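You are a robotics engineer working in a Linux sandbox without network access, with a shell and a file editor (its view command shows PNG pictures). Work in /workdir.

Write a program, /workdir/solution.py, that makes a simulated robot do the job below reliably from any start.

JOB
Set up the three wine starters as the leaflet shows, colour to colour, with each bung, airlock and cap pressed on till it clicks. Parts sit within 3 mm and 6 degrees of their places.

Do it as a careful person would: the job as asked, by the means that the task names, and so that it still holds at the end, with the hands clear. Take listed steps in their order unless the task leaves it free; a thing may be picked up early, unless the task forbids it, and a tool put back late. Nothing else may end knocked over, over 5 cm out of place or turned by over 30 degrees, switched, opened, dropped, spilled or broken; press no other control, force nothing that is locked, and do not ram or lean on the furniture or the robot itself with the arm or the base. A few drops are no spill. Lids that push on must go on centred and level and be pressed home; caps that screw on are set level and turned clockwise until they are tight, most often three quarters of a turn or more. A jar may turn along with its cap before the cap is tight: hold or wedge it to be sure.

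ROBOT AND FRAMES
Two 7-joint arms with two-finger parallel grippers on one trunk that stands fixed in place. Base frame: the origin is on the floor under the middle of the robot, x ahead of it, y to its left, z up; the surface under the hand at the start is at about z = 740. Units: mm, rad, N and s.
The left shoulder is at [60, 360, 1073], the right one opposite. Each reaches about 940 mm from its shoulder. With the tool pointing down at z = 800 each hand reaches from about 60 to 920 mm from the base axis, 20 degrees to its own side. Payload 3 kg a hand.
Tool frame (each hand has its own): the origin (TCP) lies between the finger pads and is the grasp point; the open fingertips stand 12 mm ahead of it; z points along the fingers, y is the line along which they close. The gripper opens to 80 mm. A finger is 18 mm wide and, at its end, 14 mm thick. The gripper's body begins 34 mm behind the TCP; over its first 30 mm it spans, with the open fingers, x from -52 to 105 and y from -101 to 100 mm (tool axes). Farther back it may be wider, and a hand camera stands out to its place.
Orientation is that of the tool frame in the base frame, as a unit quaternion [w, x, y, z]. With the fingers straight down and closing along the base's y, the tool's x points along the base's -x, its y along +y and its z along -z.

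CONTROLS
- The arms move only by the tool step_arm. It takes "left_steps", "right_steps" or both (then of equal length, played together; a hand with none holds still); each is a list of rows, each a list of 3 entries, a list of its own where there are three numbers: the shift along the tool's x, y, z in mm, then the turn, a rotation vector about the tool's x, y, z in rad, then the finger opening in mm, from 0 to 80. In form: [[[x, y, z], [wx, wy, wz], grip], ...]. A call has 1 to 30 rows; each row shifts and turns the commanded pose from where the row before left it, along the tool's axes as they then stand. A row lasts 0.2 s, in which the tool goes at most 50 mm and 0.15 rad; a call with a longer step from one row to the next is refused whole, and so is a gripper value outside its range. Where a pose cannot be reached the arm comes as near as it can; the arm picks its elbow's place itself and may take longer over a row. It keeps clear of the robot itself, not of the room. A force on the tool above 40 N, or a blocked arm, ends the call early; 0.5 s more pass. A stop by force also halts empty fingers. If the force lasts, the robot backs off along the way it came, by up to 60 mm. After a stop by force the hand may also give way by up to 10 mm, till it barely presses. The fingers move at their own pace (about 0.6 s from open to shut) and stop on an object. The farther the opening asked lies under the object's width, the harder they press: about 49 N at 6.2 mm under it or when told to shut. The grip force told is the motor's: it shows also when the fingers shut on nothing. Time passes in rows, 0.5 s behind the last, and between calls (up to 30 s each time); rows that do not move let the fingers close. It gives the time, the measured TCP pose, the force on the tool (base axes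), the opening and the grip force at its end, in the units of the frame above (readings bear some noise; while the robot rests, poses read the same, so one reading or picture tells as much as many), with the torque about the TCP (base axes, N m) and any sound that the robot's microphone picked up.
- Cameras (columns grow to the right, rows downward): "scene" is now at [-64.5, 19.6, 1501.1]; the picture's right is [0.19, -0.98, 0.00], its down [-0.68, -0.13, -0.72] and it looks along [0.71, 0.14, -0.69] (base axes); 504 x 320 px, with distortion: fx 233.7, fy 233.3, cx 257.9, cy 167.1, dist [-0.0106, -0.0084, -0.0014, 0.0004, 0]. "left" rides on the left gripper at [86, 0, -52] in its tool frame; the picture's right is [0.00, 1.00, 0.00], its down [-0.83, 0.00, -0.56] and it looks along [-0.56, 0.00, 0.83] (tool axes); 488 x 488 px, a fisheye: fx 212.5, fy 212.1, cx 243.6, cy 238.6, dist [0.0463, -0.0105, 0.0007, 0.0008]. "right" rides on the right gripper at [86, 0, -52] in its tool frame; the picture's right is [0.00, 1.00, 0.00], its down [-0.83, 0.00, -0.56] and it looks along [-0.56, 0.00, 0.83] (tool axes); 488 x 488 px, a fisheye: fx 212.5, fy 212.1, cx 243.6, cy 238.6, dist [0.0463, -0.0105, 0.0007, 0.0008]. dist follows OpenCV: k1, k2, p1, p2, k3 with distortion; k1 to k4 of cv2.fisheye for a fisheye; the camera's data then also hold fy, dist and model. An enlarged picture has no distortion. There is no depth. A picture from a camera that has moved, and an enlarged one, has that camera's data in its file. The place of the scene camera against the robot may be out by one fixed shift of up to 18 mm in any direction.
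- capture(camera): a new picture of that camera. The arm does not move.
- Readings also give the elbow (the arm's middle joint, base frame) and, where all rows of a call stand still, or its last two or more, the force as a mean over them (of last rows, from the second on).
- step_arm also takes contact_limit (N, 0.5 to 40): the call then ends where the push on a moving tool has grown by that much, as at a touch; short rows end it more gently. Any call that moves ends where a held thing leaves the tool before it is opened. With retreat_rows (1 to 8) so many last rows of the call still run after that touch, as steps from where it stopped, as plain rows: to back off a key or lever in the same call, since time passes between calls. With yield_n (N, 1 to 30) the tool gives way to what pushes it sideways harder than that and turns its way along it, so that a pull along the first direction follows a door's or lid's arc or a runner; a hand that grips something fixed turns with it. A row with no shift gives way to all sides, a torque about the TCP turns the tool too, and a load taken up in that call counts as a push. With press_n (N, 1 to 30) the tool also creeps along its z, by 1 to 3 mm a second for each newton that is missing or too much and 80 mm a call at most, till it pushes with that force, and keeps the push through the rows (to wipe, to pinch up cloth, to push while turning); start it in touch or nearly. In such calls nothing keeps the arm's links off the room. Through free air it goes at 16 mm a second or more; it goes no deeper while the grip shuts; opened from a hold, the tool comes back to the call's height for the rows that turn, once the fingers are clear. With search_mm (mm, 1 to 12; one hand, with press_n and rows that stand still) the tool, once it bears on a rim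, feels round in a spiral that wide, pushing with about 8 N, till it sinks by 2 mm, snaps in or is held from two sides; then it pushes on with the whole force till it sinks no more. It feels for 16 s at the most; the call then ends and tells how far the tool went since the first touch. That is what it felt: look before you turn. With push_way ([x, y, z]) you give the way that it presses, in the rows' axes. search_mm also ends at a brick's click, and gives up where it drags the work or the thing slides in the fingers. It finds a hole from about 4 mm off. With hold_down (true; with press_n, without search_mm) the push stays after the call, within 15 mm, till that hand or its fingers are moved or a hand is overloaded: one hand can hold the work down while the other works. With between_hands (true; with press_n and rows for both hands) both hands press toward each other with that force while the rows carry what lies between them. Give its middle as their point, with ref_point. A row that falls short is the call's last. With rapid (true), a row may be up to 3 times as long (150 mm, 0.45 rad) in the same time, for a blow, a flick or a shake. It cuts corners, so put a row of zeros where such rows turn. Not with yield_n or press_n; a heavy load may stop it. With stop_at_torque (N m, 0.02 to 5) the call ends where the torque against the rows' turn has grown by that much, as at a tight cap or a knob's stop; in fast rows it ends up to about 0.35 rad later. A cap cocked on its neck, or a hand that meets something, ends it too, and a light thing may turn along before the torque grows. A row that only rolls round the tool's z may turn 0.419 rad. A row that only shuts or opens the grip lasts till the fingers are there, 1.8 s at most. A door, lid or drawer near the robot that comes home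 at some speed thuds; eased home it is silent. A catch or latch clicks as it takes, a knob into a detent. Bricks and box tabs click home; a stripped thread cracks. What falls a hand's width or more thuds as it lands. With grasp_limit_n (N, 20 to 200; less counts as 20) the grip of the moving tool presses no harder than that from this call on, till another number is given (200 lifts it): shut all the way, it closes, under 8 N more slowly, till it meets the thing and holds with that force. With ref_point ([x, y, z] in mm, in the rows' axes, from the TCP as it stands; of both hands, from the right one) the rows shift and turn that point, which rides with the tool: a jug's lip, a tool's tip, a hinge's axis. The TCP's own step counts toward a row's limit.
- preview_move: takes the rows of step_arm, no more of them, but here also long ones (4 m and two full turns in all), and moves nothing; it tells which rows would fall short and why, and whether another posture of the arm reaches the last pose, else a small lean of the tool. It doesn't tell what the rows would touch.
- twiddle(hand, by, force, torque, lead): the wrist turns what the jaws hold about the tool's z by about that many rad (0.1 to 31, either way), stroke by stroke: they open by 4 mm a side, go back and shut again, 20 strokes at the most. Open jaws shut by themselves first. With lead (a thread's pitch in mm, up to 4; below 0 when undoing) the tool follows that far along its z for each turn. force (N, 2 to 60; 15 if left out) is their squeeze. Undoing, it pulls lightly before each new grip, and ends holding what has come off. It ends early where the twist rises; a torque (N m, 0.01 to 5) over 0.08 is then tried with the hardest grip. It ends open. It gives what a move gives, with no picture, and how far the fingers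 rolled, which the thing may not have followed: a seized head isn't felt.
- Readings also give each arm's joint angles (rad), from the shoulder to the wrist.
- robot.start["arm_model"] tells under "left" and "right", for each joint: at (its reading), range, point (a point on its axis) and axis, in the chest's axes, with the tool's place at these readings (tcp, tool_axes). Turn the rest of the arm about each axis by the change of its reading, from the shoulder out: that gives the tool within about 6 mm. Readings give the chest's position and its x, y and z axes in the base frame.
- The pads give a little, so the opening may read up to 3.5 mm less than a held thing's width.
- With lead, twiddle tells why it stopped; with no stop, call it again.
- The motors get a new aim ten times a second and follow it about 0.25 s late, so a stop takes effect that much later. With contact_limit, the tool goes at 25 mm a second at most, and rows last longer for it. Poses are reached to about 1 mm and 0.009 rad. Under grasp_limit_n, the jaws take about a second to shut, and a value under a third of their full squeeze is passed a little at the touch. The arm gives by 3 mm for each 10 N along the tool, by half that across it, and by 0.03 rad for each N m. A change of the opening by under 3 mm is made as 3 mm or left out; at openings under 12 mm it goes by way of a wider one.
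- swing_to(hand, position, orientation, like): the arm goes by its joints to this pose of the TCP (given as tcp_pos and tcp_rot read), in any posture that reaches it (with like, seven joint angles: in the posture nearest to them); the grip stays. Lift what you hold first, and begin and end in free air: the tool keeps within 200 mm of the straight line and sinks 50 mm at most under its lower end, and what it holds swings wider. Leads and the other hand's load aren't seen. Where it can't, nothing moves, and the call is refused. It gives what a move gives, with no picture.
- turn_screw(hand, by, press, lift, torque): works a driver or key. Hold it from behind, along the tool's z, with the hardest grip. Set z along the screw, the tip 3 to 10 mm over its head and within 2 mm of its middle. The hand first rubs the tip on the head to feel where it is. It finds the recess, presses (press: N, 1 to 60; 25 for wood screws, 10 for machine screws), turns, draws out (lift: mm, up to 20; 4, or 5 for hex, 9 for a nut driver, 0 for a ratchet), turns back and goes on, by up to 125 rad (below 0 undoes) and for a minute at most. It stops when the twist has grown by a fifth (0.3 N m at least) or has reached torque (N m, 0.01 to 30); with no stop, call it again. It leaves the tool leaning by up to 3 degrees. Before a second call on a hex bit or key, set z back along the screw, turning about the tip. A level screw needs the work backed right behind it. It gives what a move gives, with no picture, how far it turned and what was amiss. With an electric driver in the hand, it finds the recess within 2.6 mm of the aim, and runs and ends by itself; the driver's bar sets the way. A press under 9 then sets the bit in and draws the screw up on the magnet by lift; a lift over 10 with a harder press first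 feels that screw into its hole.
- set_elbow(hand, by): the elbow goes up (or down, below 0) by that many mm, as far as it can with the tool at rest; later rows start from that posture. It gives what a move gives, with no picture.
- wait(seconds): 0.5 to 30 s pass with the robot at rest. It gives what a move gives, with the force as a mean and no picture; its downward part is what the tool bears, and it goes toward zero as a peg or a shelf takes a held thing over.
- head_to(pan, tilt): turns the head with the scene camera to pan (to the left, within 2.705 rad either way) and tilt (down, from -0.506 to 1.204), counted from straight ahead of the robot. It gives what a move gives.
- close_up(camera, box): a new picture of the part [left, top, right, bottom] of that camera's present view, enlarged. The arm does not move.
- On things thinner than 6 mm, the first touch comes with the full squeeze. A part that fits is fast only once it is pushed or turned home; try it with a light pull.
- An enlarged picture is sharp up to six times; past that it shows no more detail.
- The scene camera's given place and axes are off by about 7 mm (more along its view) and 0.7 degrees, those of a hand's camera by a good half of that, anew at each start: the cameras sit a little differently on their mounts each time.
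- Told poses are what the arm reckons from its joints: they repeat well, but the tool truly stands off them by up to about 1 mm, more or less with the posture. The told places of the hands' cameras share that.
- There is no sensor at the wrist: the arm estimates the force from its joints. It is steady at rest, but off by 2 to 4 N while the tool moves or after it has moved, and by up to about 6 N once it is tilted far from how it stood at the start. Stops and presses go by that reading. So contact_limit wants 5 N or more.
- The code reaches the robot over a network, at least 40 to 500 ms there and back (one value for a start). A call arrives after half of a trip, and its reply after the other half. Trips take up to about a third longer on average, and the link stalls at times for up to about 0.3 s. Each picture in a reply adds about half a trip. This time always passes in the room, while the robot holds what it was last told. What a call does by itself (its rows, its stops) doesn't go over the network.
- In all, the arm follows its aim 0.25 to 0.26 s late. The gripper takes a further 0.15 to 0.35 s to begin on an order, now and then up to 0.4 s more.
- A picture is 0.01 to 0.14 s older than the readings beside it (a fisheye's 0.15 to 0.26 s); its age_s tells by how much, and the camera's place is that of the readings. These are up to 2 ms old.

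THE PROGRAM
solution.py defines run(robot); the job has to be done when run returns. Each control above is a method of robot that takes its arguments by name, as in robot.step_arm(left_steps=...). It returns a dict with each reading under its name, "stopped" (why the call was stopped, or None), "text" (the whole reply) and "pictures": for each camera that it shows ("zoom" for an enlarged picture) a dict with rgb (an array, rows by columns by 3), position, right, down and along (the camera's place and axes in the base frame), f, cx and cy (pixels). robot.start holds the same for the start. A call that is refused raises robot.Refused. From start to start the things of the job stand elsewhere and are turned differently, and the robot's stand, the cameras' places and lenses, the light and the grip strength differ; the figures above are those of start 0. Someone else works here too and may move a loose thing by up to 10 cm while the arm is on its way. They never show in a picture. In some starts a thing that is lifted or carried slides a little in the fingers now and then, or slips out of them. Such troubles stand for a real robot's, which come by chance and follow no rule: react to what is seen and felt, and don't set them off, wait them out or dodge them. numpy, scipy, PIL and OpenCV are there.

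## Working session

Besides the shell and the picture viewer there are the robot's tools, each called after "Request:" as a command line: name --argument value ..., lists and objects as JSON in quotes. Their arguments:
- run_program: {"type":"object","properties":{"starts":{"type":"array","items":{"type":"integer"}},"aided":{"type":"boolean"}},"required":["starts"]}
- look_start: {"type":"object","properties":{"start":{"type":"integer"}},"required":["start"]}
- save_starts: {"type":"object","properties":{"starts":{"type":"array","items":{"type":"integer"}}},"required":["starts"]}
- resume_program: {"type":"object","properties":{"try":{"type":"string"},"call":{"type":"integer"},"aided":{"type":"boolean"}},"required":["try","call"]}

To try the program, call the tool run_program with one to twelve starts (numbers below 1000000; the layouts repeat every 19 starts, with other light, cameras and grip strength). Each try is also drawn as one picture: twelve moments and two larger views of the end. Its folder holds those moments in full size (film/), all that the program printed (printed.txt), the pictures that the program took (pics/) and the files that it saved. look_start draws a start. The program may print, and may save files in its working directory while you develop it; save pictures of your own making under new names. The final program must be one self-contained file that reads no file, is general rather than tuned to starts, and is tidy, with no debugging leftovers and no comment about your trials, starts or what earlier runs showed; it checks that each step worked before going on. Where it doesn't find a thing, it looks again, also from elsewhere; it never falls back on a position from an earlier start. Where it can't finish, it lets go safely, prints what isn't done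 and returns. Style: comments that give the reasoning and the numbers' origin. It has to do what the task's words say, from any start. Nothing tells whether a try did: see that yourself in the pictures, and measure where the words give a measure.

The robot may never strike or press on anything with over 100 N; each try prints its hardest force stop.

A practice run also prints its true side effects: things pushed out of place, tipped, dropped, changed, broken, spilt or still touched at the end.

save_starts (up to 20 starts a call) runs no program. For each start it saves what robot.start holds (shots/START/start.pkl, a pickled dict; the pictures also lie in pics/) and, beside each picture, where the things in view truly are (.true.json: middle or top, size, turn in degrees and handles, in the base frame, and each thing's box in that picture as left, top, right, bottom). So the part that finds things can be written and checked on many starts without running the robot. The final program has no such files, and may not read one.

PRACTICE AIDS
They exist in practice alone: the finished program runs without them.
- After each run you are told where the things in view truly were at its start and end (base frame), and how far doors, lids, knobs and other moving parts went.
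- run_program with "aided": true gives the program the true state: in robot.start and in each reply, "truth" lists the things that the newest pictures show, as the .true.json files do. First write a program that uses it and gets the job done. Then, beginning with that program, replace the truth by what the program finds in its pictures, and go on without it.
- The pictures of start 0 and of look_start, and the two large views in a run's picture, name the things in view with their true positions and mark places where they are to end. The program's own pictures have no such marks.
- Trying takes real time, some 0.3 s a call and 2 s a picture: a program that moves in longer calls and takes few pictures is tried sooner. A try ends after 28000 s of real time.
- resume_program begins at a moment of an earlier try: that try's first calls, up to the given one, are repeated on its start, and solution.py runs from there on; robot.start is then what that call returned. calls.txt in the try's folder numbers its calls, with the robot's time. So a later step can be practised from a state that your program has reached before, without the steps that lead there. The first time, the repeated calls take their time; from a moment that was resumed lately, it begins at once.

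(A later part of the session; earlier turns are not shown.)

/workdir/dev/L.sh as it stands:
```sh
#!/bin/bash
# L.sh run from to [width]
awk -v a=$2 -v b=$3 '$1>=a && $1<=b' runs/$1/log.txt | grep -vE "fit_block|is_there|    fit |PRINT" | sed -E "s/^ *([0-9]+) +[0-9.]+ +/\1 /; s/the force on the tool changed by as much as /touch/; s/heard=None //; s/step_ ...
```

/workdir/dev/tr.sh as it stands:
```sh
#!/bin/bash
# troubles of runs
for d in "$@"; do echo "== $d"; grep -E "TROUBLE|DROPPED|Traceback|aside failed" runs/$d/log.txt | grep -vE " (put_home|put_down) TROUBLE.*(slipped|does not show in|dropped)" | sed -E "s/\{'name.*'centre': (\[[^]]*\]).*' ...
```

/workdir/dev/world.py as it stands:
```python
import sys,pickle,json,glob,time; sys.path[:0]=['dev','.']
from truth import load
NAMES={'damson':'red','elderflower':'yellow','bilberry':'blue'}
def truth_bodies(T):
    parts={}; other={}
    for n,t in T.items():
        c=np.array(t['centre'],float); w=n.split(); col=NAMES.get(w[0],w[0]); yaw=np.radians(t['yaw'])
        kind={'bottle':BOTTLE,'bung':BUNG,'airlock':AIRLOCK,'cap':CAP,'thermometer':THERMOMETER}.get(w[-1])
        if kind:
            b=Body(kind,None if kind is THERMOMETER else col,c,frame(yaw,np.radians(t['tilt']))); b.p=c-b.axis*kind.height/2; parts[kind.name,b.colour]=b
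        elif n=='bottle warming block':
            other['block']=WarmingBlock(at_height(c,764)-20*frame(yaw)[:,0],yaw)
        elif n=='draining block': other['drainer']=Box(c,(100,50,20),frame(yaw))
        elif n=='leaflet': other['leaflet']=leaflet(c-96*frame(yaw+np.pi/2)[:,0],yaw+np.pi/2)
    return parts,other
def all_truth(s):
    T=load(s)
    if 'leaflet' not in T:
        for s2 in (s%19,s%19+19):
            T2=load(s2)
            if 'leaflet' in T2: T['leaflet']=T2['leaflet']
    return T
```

```bash
cd /workdir; cat src/e_job.py
```

```text
# ----------------------------------------------------------------------------- the job

class Job:
    HOVER = 45.0                      # over a part, to look at it before taking it
    PRESSES = (24.0, 30.0, 35.0)      # N, tried in turn; the arm itself gives up at 40
    TRIES = 10                        # moves for one part, detours and mishaps included

    def __init__(self, robot):
        self.robot = robot
        self.arms = [Arm(robot, side) for side in ("left", "right")]
        self.parts = {}               # by kind and colour, each where it was last seen
        self.home, self.lost = [], set()      # parts that are in place, and parts that have to be looked for
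        self.block = self.drainer = self.leaflet = self.table = None

    def things(self, *but):
        things = [*self.block.things(), self.drainer, self.leaflet, *self.parts.values()] if self.block else []
        return [thing for thing in things if thing is not None and thing not in but]

    def ground(self):
        return Relief([self.block.plate, self.drainer])

    def stack(self, part):
        """What carries the part when it is home, from the block upward."""
        if part.kind is THERMOMETER:
            return [self.block.pocket]
        return [self.block.rings[part.colour]] + [self.parts[k, part.colour] for k in STACK[:STACK.index(part.kind)]]

    def goal(self, part):
        return Body(part.kind, part.colour, at_height(self.stack(part)[-1].p, TABLE + part.kind.seat))

    # ------------------------------------------------------------------------- the two arms

    def park(self, arm):
        """High and out at its own side, where the other arm does not come."""
        arm.travel(np.array([400, arm.linkage.side * 500, 1080]), tool_axes(0), self.things())
        arm.busy = False

    def use(self, arm):
        for other in self.arms:
            if other.busy and other is not arm:
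                self.park(other)
        arm.busy = True

    # ------------------------------------------------------------------------- finding things

    def tour(self, places):
        """Views by each arm from (x, y to its own side, yaw), from higher than anything on the table."""
        views = {arm: [] for arm in self.arms}
        for arm in self.arms:
            self.use(arm)
            for x, y, yaw in places:
                side = arm.linkage.side
                arm.travel(np.array([x, side * y, 1080]), tool_axes(side * yaw), self.things())
                views[arm].append(arm.look())
        return views

    def calibrate(self, arm, block):
        """Finds how the camera sits on the hand, from views of the rings at three yaws and two heights.

        The hand stays over the bottles, which are 120 high, and short of where the leaflet can be.
        """
        side, shoulder = arm.linkage.side, at_height(arm.linkage.shoulder, 0)
        reach = np.array([np.clip(block.p[0], 400, 620), block.p[1], 0]) - shoulder
        over = shoulder + reach * min(1, 680 / norm(reach))
        self.use(arm)
        views = []
        for p, yaw in (((680, side * 250, 1080), -2.0), (over + 1010 * UP, -2.6), (over + 940 * UP, -1.0),
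                       (over + 1010 * UP, 0.6)):
            arm.go((np.array(p, float), tool_axes(side * yaw)))
            views.append(arm.look())
        share, _, arm.mount = fit_block(block, views, [], calibrate=True)
        if share < 0.5:
            raise Trouble("the rings of the warming block do not show clearly")
        return views

    def survey(self):
        """Calibrates both cameras and finds everything; where something is missing, it looks again from elsewhere."""
        views = {arm: [arm.view(self.robot.start["pictures"][arm.side])] for arm in self.arms}
        for arm in self.arms:
            arm.go((at_height(arm.p, 1080), arm.R))
            self.park(arm)
            views[arm].append(arm.look())
        for places in ([(500, 150, 0.0)], [(650, 0, -1.5), (400, 300, -1.5)], None):
            block = find_block(sum(views.values(), []))
            if block or not places:
                break
            views = self.tour(places)
        if not block:
            raise Trouble("the warming block was not found")
        for arm in self.arms:
            views[arm] += self.calibrate(arm, block)
            for view in views[arm]:
                view.remount(arm.mount)
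        views = sum(views.values(), [])
        for places in ([(600, 400, 0.0), (650, 50, 0.0)], [(400, 100, -1.5), (700, 450, -2.5)], None):
            try:
                return self.take_stock(block, views)
            except Trouble:
                if not places:
                    raise
                views += sum(self.tour(places).values(), [])

    def take_stock(self, block, views):
        """The plainest parts come first, so that their colour is not taken for that of a fainter one."""
        parts, scene = [], block.things()
        for kind, least in ((BUNG, 0.55), (CAP, 0.6), (BOTTLE, 0.25)):
            for colour in COLOURS:
                found = candidates(Body(kind, colour, (0, 0, TABLE + kind.found_at)), views, scene + parts)
                if not found or found[0][0] < least:
                    raise Trouble(f"the {colour} {kind.name} was not found")
                fit_resting(found[0][1], views, scene + parts)
                parts.append(found[0][1])
        airlocks = find_airlocks(parts[:3], views, scene + parts)
        if not airlocks:
            raise Trouble("the airlocks were not found")
        drainer = draining_block(parts[:3], airlocks)
        parts += airlocks
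        card = find_leaflet(views, scene + parts + [drainer], beyond=block.p[0])
        if not card:
            raise Trouble("the leaflet was not found")
        self.block, self.drainer, self.leaflet = block, drainer, card
        self.parts = {(part.kind, part.colour): part for part in parts}
        self.table = find_table(views, self.things())
        # From afar the thermometer is only a hint. It is looked at closely when its turn comes.
        thermometer = Body(THERMOMETER, None, (0, 0, 0), frame(0.0, np.pi))
        spot = likeliest_spot(thermometer, views, self.things(), self.ground(), self.table, [])
        thermometer.p = spot + THERMOMETER.height * UP
        self.parts[THERMOMETER, None] = thermometer
        self.lost.add(thermometer)

    def look_at(self, part, spot, spread, wide, close):
        """Adds two wide views and two close ones of all that the part may cover, within spread of a spot."""
        arm, poses = plan_views(self.arms, spot, Relief(self.things(part)), close)
        half = part.size + spread
        for pose in poses:
            with suppress(Trouble):      # the other views may do
                self.use(arm)
                arm.travel(*pose, self.things())
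                wide.append(arm.look())
                close.append(arm.look_closely(wide[-1], Box(spot + 20 * UP, (half, half, 20)).skin(200)))

    def locate(self, part):
        """Finds a part anew: where it last was, then at the likeliest spots round there, then all over the table.

        What seems to be the part is looked at from two more sides, and has to fit all four views.
        """
        scene, ground, spot, tried, wide = self.things(part), self.ground(), part.point(part.kind.bulk), [], []
        for attempt in range(8):
            close = []
            for spread in (25, 0):
                tried.append(at_height(spot, ground.height(spot, 1)))
                self.look_at(part, tried[-1], spread, wide, close)
                body = recognise(part, tried[-1], close, scene, ground) if close else None
                if not body:
                    break
                spot, part.p, part.R = body.point(part.kind.bulk), body.p, body.R
            else:
                self.lost.remove(part)
                return
            if attempt == 3 or not wide:
                wide += sum(self.tour([(450, 400, 0.0), (700, 350, -2.0), (600, 0, -1.0)]).values(), [])
            spot = likeliest_spot(part, wide, scene, ground, self.table, tried)
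        raise Trouble(f"the {part} was not found again")

    def find_block_again(self, view):
        """Measures the block in a view, since the told poses stray by a millimetre from one posture to the next."""
        rings = self.block.rings.values()
        if sum(len(outline(ring, view, self.things(ring))[0]) for ring in rings) < 50:      # too little of it shows
            return
        if fit_block(self.block, [view], self.things(), shift=5.0)[0] < 0.4:
            block = find_block([view])
            if block:
                self.block.place(block.p, block.yaw)
            if fit_block(self.block, [view], self.things(*self.home))[0] < 0.3:
                raise Trouble("the warming block does not show where it was")
        for part in self.home:
            part.p = at_height(self.stack(part)[0].p, part.p[2])

    # ------------------------------------------------------------------------- taking a part

    def confirm(self, arm, part, within, views):
        """Measures a resting part with one more view, in which it has to show within so many mm of its place."""
        if part.is_fallen_bottle:      # its glossy label only mirrors at so flat an angle; the grip's width has to tell
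            return
        scene, seen = self.things(part), part.copy()
        views.append(arm.look_closely(arm.look(), part.skin()))
        fit_resting(seen, views[-1:], scene, rise=1.5)      # the camera's height is no surer than that
        if is_gone(seen, views[-1:], scene) or norm(seen.middle - part.middle) > within:
            self.lost.add(part)
            raise Trouble(f"the {part} is not where it was")
        fit_resting(part, views, scene)

    def take(self, part, move):
        """Looks at the part from above it and again between the open fingers, as someone may move it till then."""
        arm, views = move.arm, []
        self.use(arm)
        arm.opening = move.grip.width + SPARE
        p, R = move.grip.pose(part, move.take_spin)
        arm.travel(p + self.HOVER * UP, R, self.things())
        self.confirm(arm, part, 8, views)
        p, R = move.grip.pose(part, move.take_spin)
        arm.go((at_height(p, arm.p[2]), R))
        if not arm.lower(p, R):
            self.lost.add(part)
            raise Trouble(f"the fingers met something on their way to the {part}")
        self.confirm(arm, part, 6, views)
        arm.set_fingers(0)
        if not arm.grips(move.grip):
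            raise Trouble(f"the fingers closed to {arm.width} mm on the {part}")
        across = arm.R[:, 1]      # the pads centre it
        part.p = part.p - across * (across @ (part.point(move.grip.height) - arm.p))
        arm.hold(part)

    # ------------------------------------------------------------------------- setting it down

    def aim(self, part, move, offset):
        """Looks at the part in the fingers, where it may have slid, and at its place; brings it straight over that."""
        arm, scene, under = move.arm, self.things(part), self.stack(part)[-2:]
        for _ in range(3):
            if not arm.grips(move.grip):
                raise Trouble(f"the {part} has slipped out")
            arm.hold(part)
            wide = arm.look()
            close = [arm.look_closely(wide, np.vstack([part.skin(), under[-1].skin()]))]
            fit_held(part, close, scene, arm.p, arm.R[:, 1])
            # The thin bands of a dark label give weak edges, so a part's colour may vouch for it too.
            if is_gone(part, close, scene) and not (part.colour and agreement(part, close, scene) > 0.25):
                raise Trouble(f"the {part} does not show in the fingers")
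            arm.hold(part)
            self.find_block_again(wide)
            if part.kind is not BOTTLE:
                fit(under, close, self.things(), (1.5, 1.5, 0), reaches=(3, 2, 1.2))
            move.place = self.goal(part)
            move.place.p += offset * unit(at_height(part.middle - wide.eye, 0))
            p, R = arm.pose_for(move.place)
            p = p + self.lift(part) * UP
            small = norm(p - arm.p) < 4 and norm(rotvec(arm.R.T @ R)) < 0.05
            arm.go((p, R))
            if small:
                return

    @staticmethod
    def lift(part):
        """How far over its place a part is held for aiming; the airlock would hide the bung's hole from nearer."""
        return part.kind.entry + (30 if part.kind is AIRLOCK else 20)

    def lower_into(self, arm, part, place):
        """Down till it touches. Tells whether that is at its place or, for a part still to be pressed, half way in."""
        p, R = arm.pose_for(place)
        for limit in (arm.TOUCH, arm.TOUCH, 10.0):
            arm.feel(p - 5 * UP, R, limit)
            if part.p[2] - place.p[2] < (part.kind.entry / 2 if part.kind in CLICKING else 5):
                return True
        return False

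    def press(self, arm):
        """Pushes down, harder each time, till a click is heard. The arm gives 0.7 mm for each newton."""
        for force in self.PRESSES:
            if not arm.clicked:
                arm.feel(arm.p - (0.75 * force + 4) * UP, arm.R, force, step=2.0)
        return arm.clicked

    def release(self, part, move, place):
        move.arm.let_go(move.grip.width + SPARE)
        part.p, part.R = place.p.copy(), place.R
        move.arm.rise(self.HOVER)

    def put_home(self, part, move):
        arm = move.arm
        p, R = move.grip.pose(move.place, move.put_spin)
        arm.travel(p + self.lift(part) * UP, R, self.things(part))
        for offset in (0, 2, -2, 4, -4):     # along the camera's sight, which it judges least well
            self.aim(part, move, offset)
            arm.clicked = False
            if self.lower_into(arm, part, move.place) and (part.kind not in CLICKING or self.press(arm)):
                break
            arm.rise(move.place.p[2] + self.lift(part) - part.p[2])
        else:
            raise Trouble(f"the {part} did not go into its place")
        self.release(part, move, move.place)
        self.confirm(arm, part, 5, [])
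        self.home.append(part)

    def put_down(self, part, move, place, spin):
        """Sets the part down elsewhere than at home. It has to be found anew, since it may roll as it is let go."""
        arm = move.arm
        p, R = move.grip.pose(place, spin)
        arm.travel(p + self.HOVER * UP, R, self.things(part))
        p, R = arm.pose_for(place)
        arm.go((p + 15 * UP, R))
        self.lower_into(arm, part, place)
        self.release(part, move, place)
        self.lost.add(part)

    def recover(self, part, move, origin):
        """Frees the hand after a mishap: a part still held goes back where it came from."""
        arm = move.arm
        if arm.load and arm.grips(move.grip):
            self.put_down(part, move, origin, move.take_spin)
        elif arm.load or arm.opening == 0:
            arm.let_go(move.grip.width + SPARE)
            part.p, part.R = at_height(part.p, TABLE), np.eye(3)
            self.lost.add(part)

    # ------------------------------------------------------------------------- the steps

    def around_goal(self, part):
        return Relief(self.things(part, *self.stack(part)[1:]))

    def direct_move(self, part):
        now = Relief(self.things(part))
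        return cheapest_moves(self.arms, [part], [self.goal(part)], now, self.around_goal(part))[0]

    def detour(self, part, arrivals=()):
        now, later = Relief(self.things(part)), Relief([*self.things(part), *arrivals])
        return cheapest_detour(self.arms, part, self.goal(part), now, later, self.around_goal(part), self.table)

    def move_home(self, part):
        """The move to its place, or None once it is there.

        Where no one grip serves well at both ends it is a detour; where none serves at all, a neighbour's detour.
        """
        if part in self.home:
            return None
        move = self.direct_move(part)
        if move.cost > 5:
            move = min(move, self.detour(part))
        for other in self.waiting(*STEPS):
            if not move.arm and other is not part and norm(other.middle - part.middle) < 200:
                if taking_cost(self.arms, part, Relief(self.things(part, other))) < np.inf:
                    move = self.detour(other)
        return move

    def move_aside(self, part, coming):
        """A detour for a part that would be hard to reach once the coming ones are home; None if it needs none."""
        others, arrivals = self.things(*self.waiting(part.kind)), [self.goal(other) for other in coming]
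        before, after = (taking_cost(self.arms, part, Relief(things)) for things in (others, others + arrivals))
        return self.detour(part, arrivals) if after > before + 4 else None

    def make(self, part, move):
        """Makes one move. After a mishap the hand is freed, and the pose at which it came is shunned."""
        origin = None
        try:
            self.take(part, move)
            origin = part.copy()
            if norm(move.place.p - self.goal(part).p) < 1:
                self.put_home(part, move)
            else:
                self.put_down(part, move, move.place, move.put_spin)
        except Trouble as trouble:
            print(f"Trying again: {trouble}.")
            move.arm.linkage.shunned.append((move.arm.p, move.arm.R))
            self.recover(part, move, origin)

    def handle(self, part, next_move):
        """Makes the moves that next_move() asks for, till it asks for none."""
        for arm in self.arms:
            arm.linkage.shunned.clear()
        for _ in range(self.TRIES):
            if part in self.lost:
                self.locate(part)
            move = next_move()
            if move is None:
                return
            if not move.arm:
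                raise Trouble(f"no grip reaches the {part}")
            if move.part in self.lost:
                self.locate(move.part)
            else:
                self.make(move.part, move)
        raise Trouble(f"the {part} could not be put in place")

    def waiting(self, *kinds):
        return [part for kind in kinds for part in self.parts.values() if part.kind is kind and part not in self.home]

    def do(self):
        """The leaflet's steps in their order. Within a step the order is free, and the easiest part goes first."""
        self.survey()
        for number, kind in enumerate(STEPS):
            for part in self.waiting(*STEPS[number + 1:]):
                with suppress(Trouble):      # it is tried again in its own step
                    self.handle(part, lambda: self.move_aside(part, self.waiting(kind)))
            while self.waiting(kind):
                part = min(self.waiting(kind), key=self.direct_move)
                self.handle(part, lambda: self.move_home(part))

    def finish(self):
        """Takes the hands clear; what one of them still holds is first set down where it is."""
        for arm in self.arms:
            if arm.load:
                arm.feel(arm.p - (arm.load[0].skin()[:, 2].min() - TABLE) * UP, arm.R)
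                arm.let_go(arm.width + SPARE)
            if arm.busy:
                self.park(arm)


def run(robot):
    job = Job(robot)
    try:
        job.do()
        print("The three starters and the thermometer are set up.")
    except (Trouble, robot.Refused) as trouble:
        print(f"Stopped: {trouble}.")
        print("Not done:", ", ".join(map(str, job.waiting(*STEPS))) or "everything")
    try:
        job.finish()
    except (Trouble, robot.Refused) as trouble:
        print(f"The hands could not be parked: {trouble}.")
```

```bash
cd /workdir; dev/tr.sh 031_start41 031_start43 031_start44 031_start48; cat dev/drop.py
```

```text
== 031_start41
57 put_home the left hand did not get there: stopped in row 4 (left hand): the held thing left the tool; the c | 133 DROPPED blue bottle [346, 384, 768] t90 | 205 DROPPED yellow airlock [497, -193, 799] t0 | 257 DROPPED red airlock [467, -150, 799] t0 | 329 DROPPED red cap [690, 539, 748] t180
== 031_start43
62 DROPPED red bottle [689, 297, 768] t90 | 121 aim the red bottle does not show in the fingers | 123 put_down the left hand did not get there: stopped in row 7 (left hand): the force on the tool passed its l | 136 DROPPED yellow bottle [571, 423, 768] t90 | 181 take MET the blue bung | 259 take the blue cap NOTTHERE | 289 DROPPED blue cap [714, 320, 748] t180 | 361 DROPPED thermometer [647, -184, 764] t180 | 482 aim the thermometer does not show in the fingers x2
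== 031_start44
79 DROPPED red bottle [602, 514, 767] t91 | 129 DROPPED yellow bottle [377, 320, 767] t91 | 180 take MET the blue bung
== 031_start48
100 DROPPED yellow bottle [210, 301, 768] t90 | 144 locate the yellow bottle was not found again | 263 DROPPED red cap [585, 233, 748] t0

# ---- dev: drops on purpose, and goes on past failures
_CHANCE=0.2
_dropped=set(); _put0=Job.put_home; _handle0=Job.handle; _waiting0=Job.waiting; _failed=[]; _rng=None
def _put_drop(job,part,move):
    global _rng
    if _rng is None: _rng=np.random.default_rng(int(job.block.p[0]*1000))
    if part not in _dropped:
        _dropped.add(part)
        if _rng.random()<_CHANCE:
            a=move.arm; a.go((a.p+100*UP,a.R)); a.go((a.p+10*UP,a.R@rot([0,_rng.uniform(-.12,.12),0])))
            a.set_fingers(move.grip.width+SPARE); a.set_fingers(0); _log('DROPPED',part,_true(part))
            raise Trouble('dropped')
    return _put0(job,part,move)
Job.put_home=_put_drop
def _handle_on(job,part,nm):
    try: _handle0(job,part,nm)
    except Trouble as t:
        if 'move_home' not in nm.__code__.co_names: _log('aside failed',t); raise
        print('FAILED',t); _snap(job,'failed'); _failed.append(part)
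Job.handle=_handle_on
Job.waiting=lambda job,*k:[p for p in _waiting0(job,*k) if not any(u in _failed for u in [p,*job.stack(p)])]
```

```bash
cd /workdir; dev/L.sh 031_start43 60 135 220 | head -120; cat dev/rs.py
```

```text
61 [lim=None] stop=None heard=thud F=[-3.8, -1.0, -1.4] z=962.9 w=41.6
62 DROPPED red bottle {name: damson starter bottle, centre: [689.0, 297.0, 768.0], size: [56.0, 56.0, 120.0], yaw: 43.0, tilt: 90, foot_top_z: [730.0, 806.0], n: 62}
71 recognise at [617. 115. 740.] 2 (0.25, [717.4 248.7 768.7] lean 89.2 err [ 28.4 -48.3   0.7] tilt 90 age 0)
79 recognise at [718. 266. 740.] 4 (0.64, [688.1 296.8 768.5] lean 89.7 err [-0.9 -0.2  0.5] tilt 90 age 0)
79 located red bottle [688.1 296.8 768.5] lean 89.7 err [-0.9 -0.2  0.5] tilt 90 age 0 cpu 11
79 plan red bottle  4.72 left slant 90 h 45 w 57.0 spins [180. 180.] to [680. 160. 768.] 1.57 cpu 1.8
84 taken [688.2 296.9 768.5] lean 89.7 err [0.2 0.9 0.5] tilt 90 age 0 w 54.8
88 [lim=6.0] stop=touch F=[-3.5, 0.9, -3.1] z=772.7 w=54.8
88 lowered True [650.5 107.9 768.3] lean 89.9 err [-0.5 -0.1  0.3] tilt 90 age 0 over -0.2
90 put [650.  108.  768.4] lean 90.0 err [-1.   0.   0.4] tilt 90 age 0
98 recognise at [659. 123. 740.] 2 (0.51, [650.1 106.4 768.2] lean 90.6 err [-0.9 -1.6  0.2] tilt 90 age 0)
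109 recognise at [659. 122. 740.] 4 (0.51, [647.5 106.1 768.2] lean 90.8 err [-3.5 -1.9  0.2] tilt 90 age 0)
109 located red bottle [647.5 106.1 768.2] lean 90.8 err [-3.5 -1.9  0.2] tilt 90 age 0 cpu 10
109 plan red bottle  3.3 left slant -50 h 115.6 w 32 spins [  0. 150.] to [473.  47. 764.] 0.0 cpu 0.2
116 taken [647.3 106.2 768.2] lean 90.8 err [-2.7 -1.8  0.2] tilt 90 age 0 w 32.8
121 aim TROUBLE the red bottle does not show in the fingers
121 put_home TROUBLE the red bottle does not show in the fingers
123 [lim=None] stop=the force on the tool passed its limit at 40 F=[-5.5, -2.5, 0.7] z=848.9 w=31.8
123 put_down TROUBLE the left hand did not get there: stopped in row 7 (left hand): the force on the tool passed its limit at 40 N (the readings are from after the stop); the commanded pose is now the measured one
123 {leftpos: [620.4, 51.2, 848.9], leftrot: [-0.174, 0.813, 0.465, 0.305], leftq: [0.651, 0.658, 0.014, 1.751, -0.864, 1.047, -0.867], left_elbow: [265.1, 202.0, 1271.9], rightpos: [400.0, -500.3, 1080.2], rightrot: [0.
123 plan yellow bottle  0.0 left slant 0 h 113.0 w 32 spins [0. 0.] to [480. 132. 764.] 0.0 cpu 0.4
132 taken [725.  422.7 800. ] lean 0.0 err [-2.   0.7  0. ] tilt 0 age 0 w 32.8
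135 [lim=None] stop=None heard=thud F=[-3.1, 0.0, -1.1] z=962.6 w=41.8
import sys,os; sys.path[:0]=['dev','.']
exec(open('dev/t_cal.py').read().split("if __name__")[0]); exec(''.join(open(f'src/{n}.py').read() for n in('c_plan','d_arm','e_job'))+open('dev/world.py').read())
np.set_printoptions(linewidth=200,precision=2,suppress=True)
KINDS={k.name:k for k in (*STACK,THERMOMETER)}
class Run:
    def __init__(s,name):
        s.d=f'runs/{name}/'; s.S=pickle.load(open(s.d+'states.pkl','rb'))
        s.files=sorted(os.path.basename(f)[:-4] for f in glob.glob(s.d+'pics/*.png'))
    def state(s,i):
        st=s.S[i]; j=Job.__new__(Job)
        j.parts={(KINDS[k],c):Body(KINDS[k],c,*v) for (k,c),v in st['parts'].items()}
        j.home=[j.parts[KINDS[k],c] for k,c in st['home']]; j.lost=[j.parts[KINDS[k],c] for k,c in st['lost']]
        j.block=WarmingBlock(*st['block']); j.drainer,j.leaflet=[Box(*b) for b in st['boxes']]
        sh=table_grid(CELL).shape[:2]; j.table=np.unpackbits(st['table'])[:sh[0]*sh[1]].reshape(sh)>0
        return j
    def view(s,f,opening=44,side=None):
        i=s.files.index(f)
        if side is None:
            side=next(x.split('_')[1] for x in s.files[i::-1] if x.split('_')[1] in('left','right'))
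        a=s.S[0]['arms'][side=='right']
        return mk(loadpic(s.d+'pics/'+f),a['gain'],a['mount'],opening)
    def zooms(s): return [f for f in s.files if 'zoom' in f]
def sheet(ims,cols,w=480,out='/tmp/m.png'):
    ims=[cv2.resize(i,(w,w),interpolation=cv2.INTER_AREA) for i in ims]
    while len(ims)%cols: ims.append(ims[0]*0)
    cv2.imwrite(out,np.vstack([np.hstack(ims[i:i+cols]) for i in range(0,len(ims),cols)]))
ALLK={k.name:k for k in (*STACK,THERMOMETER,RING,POCKET)}
def thing(d):
    if len(d)==3: return Box(*d)
    b=Body(ALLK[d[0]],d[1],d[2],d[3]); b.stretch=d[4].copy(); return b
def cases(name):
    d=f'runs/{name}/'; fs=sorted((os.path.basename(f)[:-4] for f in glob.glob(d+'pics/*.png')),key=lambda f:int(f.split('_')[0])); fs=[f for f in fs if f[:4]!=fs[0][:4]]
    C=pickle.load(open(d+'cases.pkl','rb')); off=0
    for c in C:
        c['files']=[d+'pics/'+fs[v['k']-1+off] for v in c['views']]; c['run']=name
        yield c
def load_case(c):
    V=[mk(loadpic(f),v['gain'],v['mount'],v['opening']) for f,v in zip(c['files'],c['views'])]
    B=[thing(d) for d in c['bodies']]; S=[thing(d) for d in c['scene']]
    S=[t for t in S if not(isinstance(t,Body) and any(t.kind is b.kind and t.colour==b.colour for b in B))]
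    return B,V,S
```

```bash
cd /workdir; ls runs/031_start43 runs/031_start43/pics | head -120 | tr '\n' ' '; sed -n 115,125p runs/031_start43/calls.txt | cut -c1-250; awk '$1>=109 && $1<=124' runs/031_start43/log.txt | cut -c1-420
```

```text
runs/031_start43: calls.txt cases.pkl film film.png log.txt pics printed.txt solution.py states.pkl  runs/031_start43/pics: 000_left.json 000_left.png 000_right.json 000_right.png 000_scene.json 000_scene.png 005_left.json 005_left.png 010_right.json 010_right.png 013_left.json 013_left.png 015_left.json 015_left.png 018_left.json 018_left.png 020_left.json 020_left.png 026_right.json 026_right.png 028_right.json 028_right.png 031_right.json 031_right.png 033_right.json 033_right.png 043_left.json 043_left.png 044_zoom.json 044_zoom.png 048_left.json 048_left.png 049_zoom.json 049_zoom.png 053_left.json 053_left.png 054_zoom.json 054_zoom.png 061_left.json 061_left.png 062_zoom.json 062_zoom.png 066_left.json 066_left.png 067_zoom.json 067_zoom.png 070_left.json 070_left.png 071_zoom.json 071_zoom.png 082_left.json 082_left.png 083_zoom.json 083_zoom.png 087_left.json 087_left.png 088_zoom.json 088_zoom.png 092_left.json 092_left.png 093_zoom.json 093_zoom.png 096_left.json 096_left.png 097_zoom.json 097_zoom.png 114_left.json 114_left.png 115_zoom.json 115_zoom.png 118_left.json 118_left.png 119_zoom.json 119_zoom.png 126_right.json 126_right.png 127_zoom.json 127_zoom.png 131_right.json 131_right.png 132_zoom.json 132_zoom.png 145_left.json 145_left.png 146_zoom.json 146_zoom.png 152_left.json 152_left.png 153_zoom.json 153_zoom.png 157_left.json 157_left.png 158_zoom.json 158_zoom.png 167_left.json 167_left.png 169_zoom.json 169_zoom.png 172_left.json 172_left.png 173_zoom.json 173_zoom.png 176_left.json 176_left.png 177_zoom.json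 177_zoom.png 181_left.json 181_left.png 115 268.9 s step_arm
116 270.7 s step_arm
117 277.4 s step_arm
118 278.7 s step_arm
119 280.4 s step_arm
120 280.6 s capture
121 281.0 s close_up
122 287.9 s step_arm
123 289.9 s step_arm
124 297.9 s step_arm
125 299.8 s step_arm
 109  242.7   recognise at [659. 122. 740.] 4 (0.51, '[647.5 106.1 768.2] lean 90.8 err [-3.5 -1.9  0.2] tilt 90 age 0')
 109  242.7 located red bottle [647.5 106.1 768.2] lean 90.8 err [-3.5 -1.9  0.2] tilt 90 age 0 cpu 10
 109  242.7 plan red bottle  3.3 left slant -50 h 115.6 w 32 spins [  0. 150.] to [473.  47. 764.] 0.0 cpu 0.2
 116  270.7 taken [647.3 106.2 768.2] lean 90.8 err [-2.7 -1.8  0.2] tilt 90 age 0 w 32.8
 121  280.4     fit red bottle [1.10e-01 1.13e+02] moved [ 2.  -0.9 -2.5] 1.0
 121  280.4     is_there red bottle 0.04 
 121  280.4 aim TROUBLE the red bottle does not show in the fingers
 121  280.4 put_home TROUBLE the red bottle does not show in the fingers
 121  280.4 PRINT Trying again: the red bottle does not show in the fingers.
 123  289.9    [step_arm lim=None] stop=the force on the tool passed its limit at 40 heard=None F=[-5.5, -2.5, 0.7] z=848.9 w=31.8
 123  289.9 put_down TROUBLE the left hand did not get there: stopped in row 7 (left hand): the force on the tool passed its limit at 40 N (the readings are from after the stop); the commanded pose is now the measured one
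 123  289.9     {'left_tcp_pos': [620.4, 51.2, 848.9], 'left_tcp_rot': [-0.174, 0.813, 0.465, 0.305], 'left_joint angles': [0.651, 0.658, 0.014, 1.751, -0.864, 1.047, -0.867], 'left_elbow': [265.1, 202.0, 1271.9], 'right_tcp_pos': [400.0, -500.3, 1080.2], 'right_tcp_rot': [0.002, -0.002, 1.0, -0.001], 'right_joint angles': [-0.101, -0.592, -0.264, 2.601, -0.164, 1.119, -0.255], 'right_elbow': [-52.0, -370.0, 1379.9],
 123  289.9 plan yellow bottle  0.0 left slant 0 h 113.0 w 32 spins [0. 0.] to [480. 132. 764.] 0.0 cpu 0.4
```

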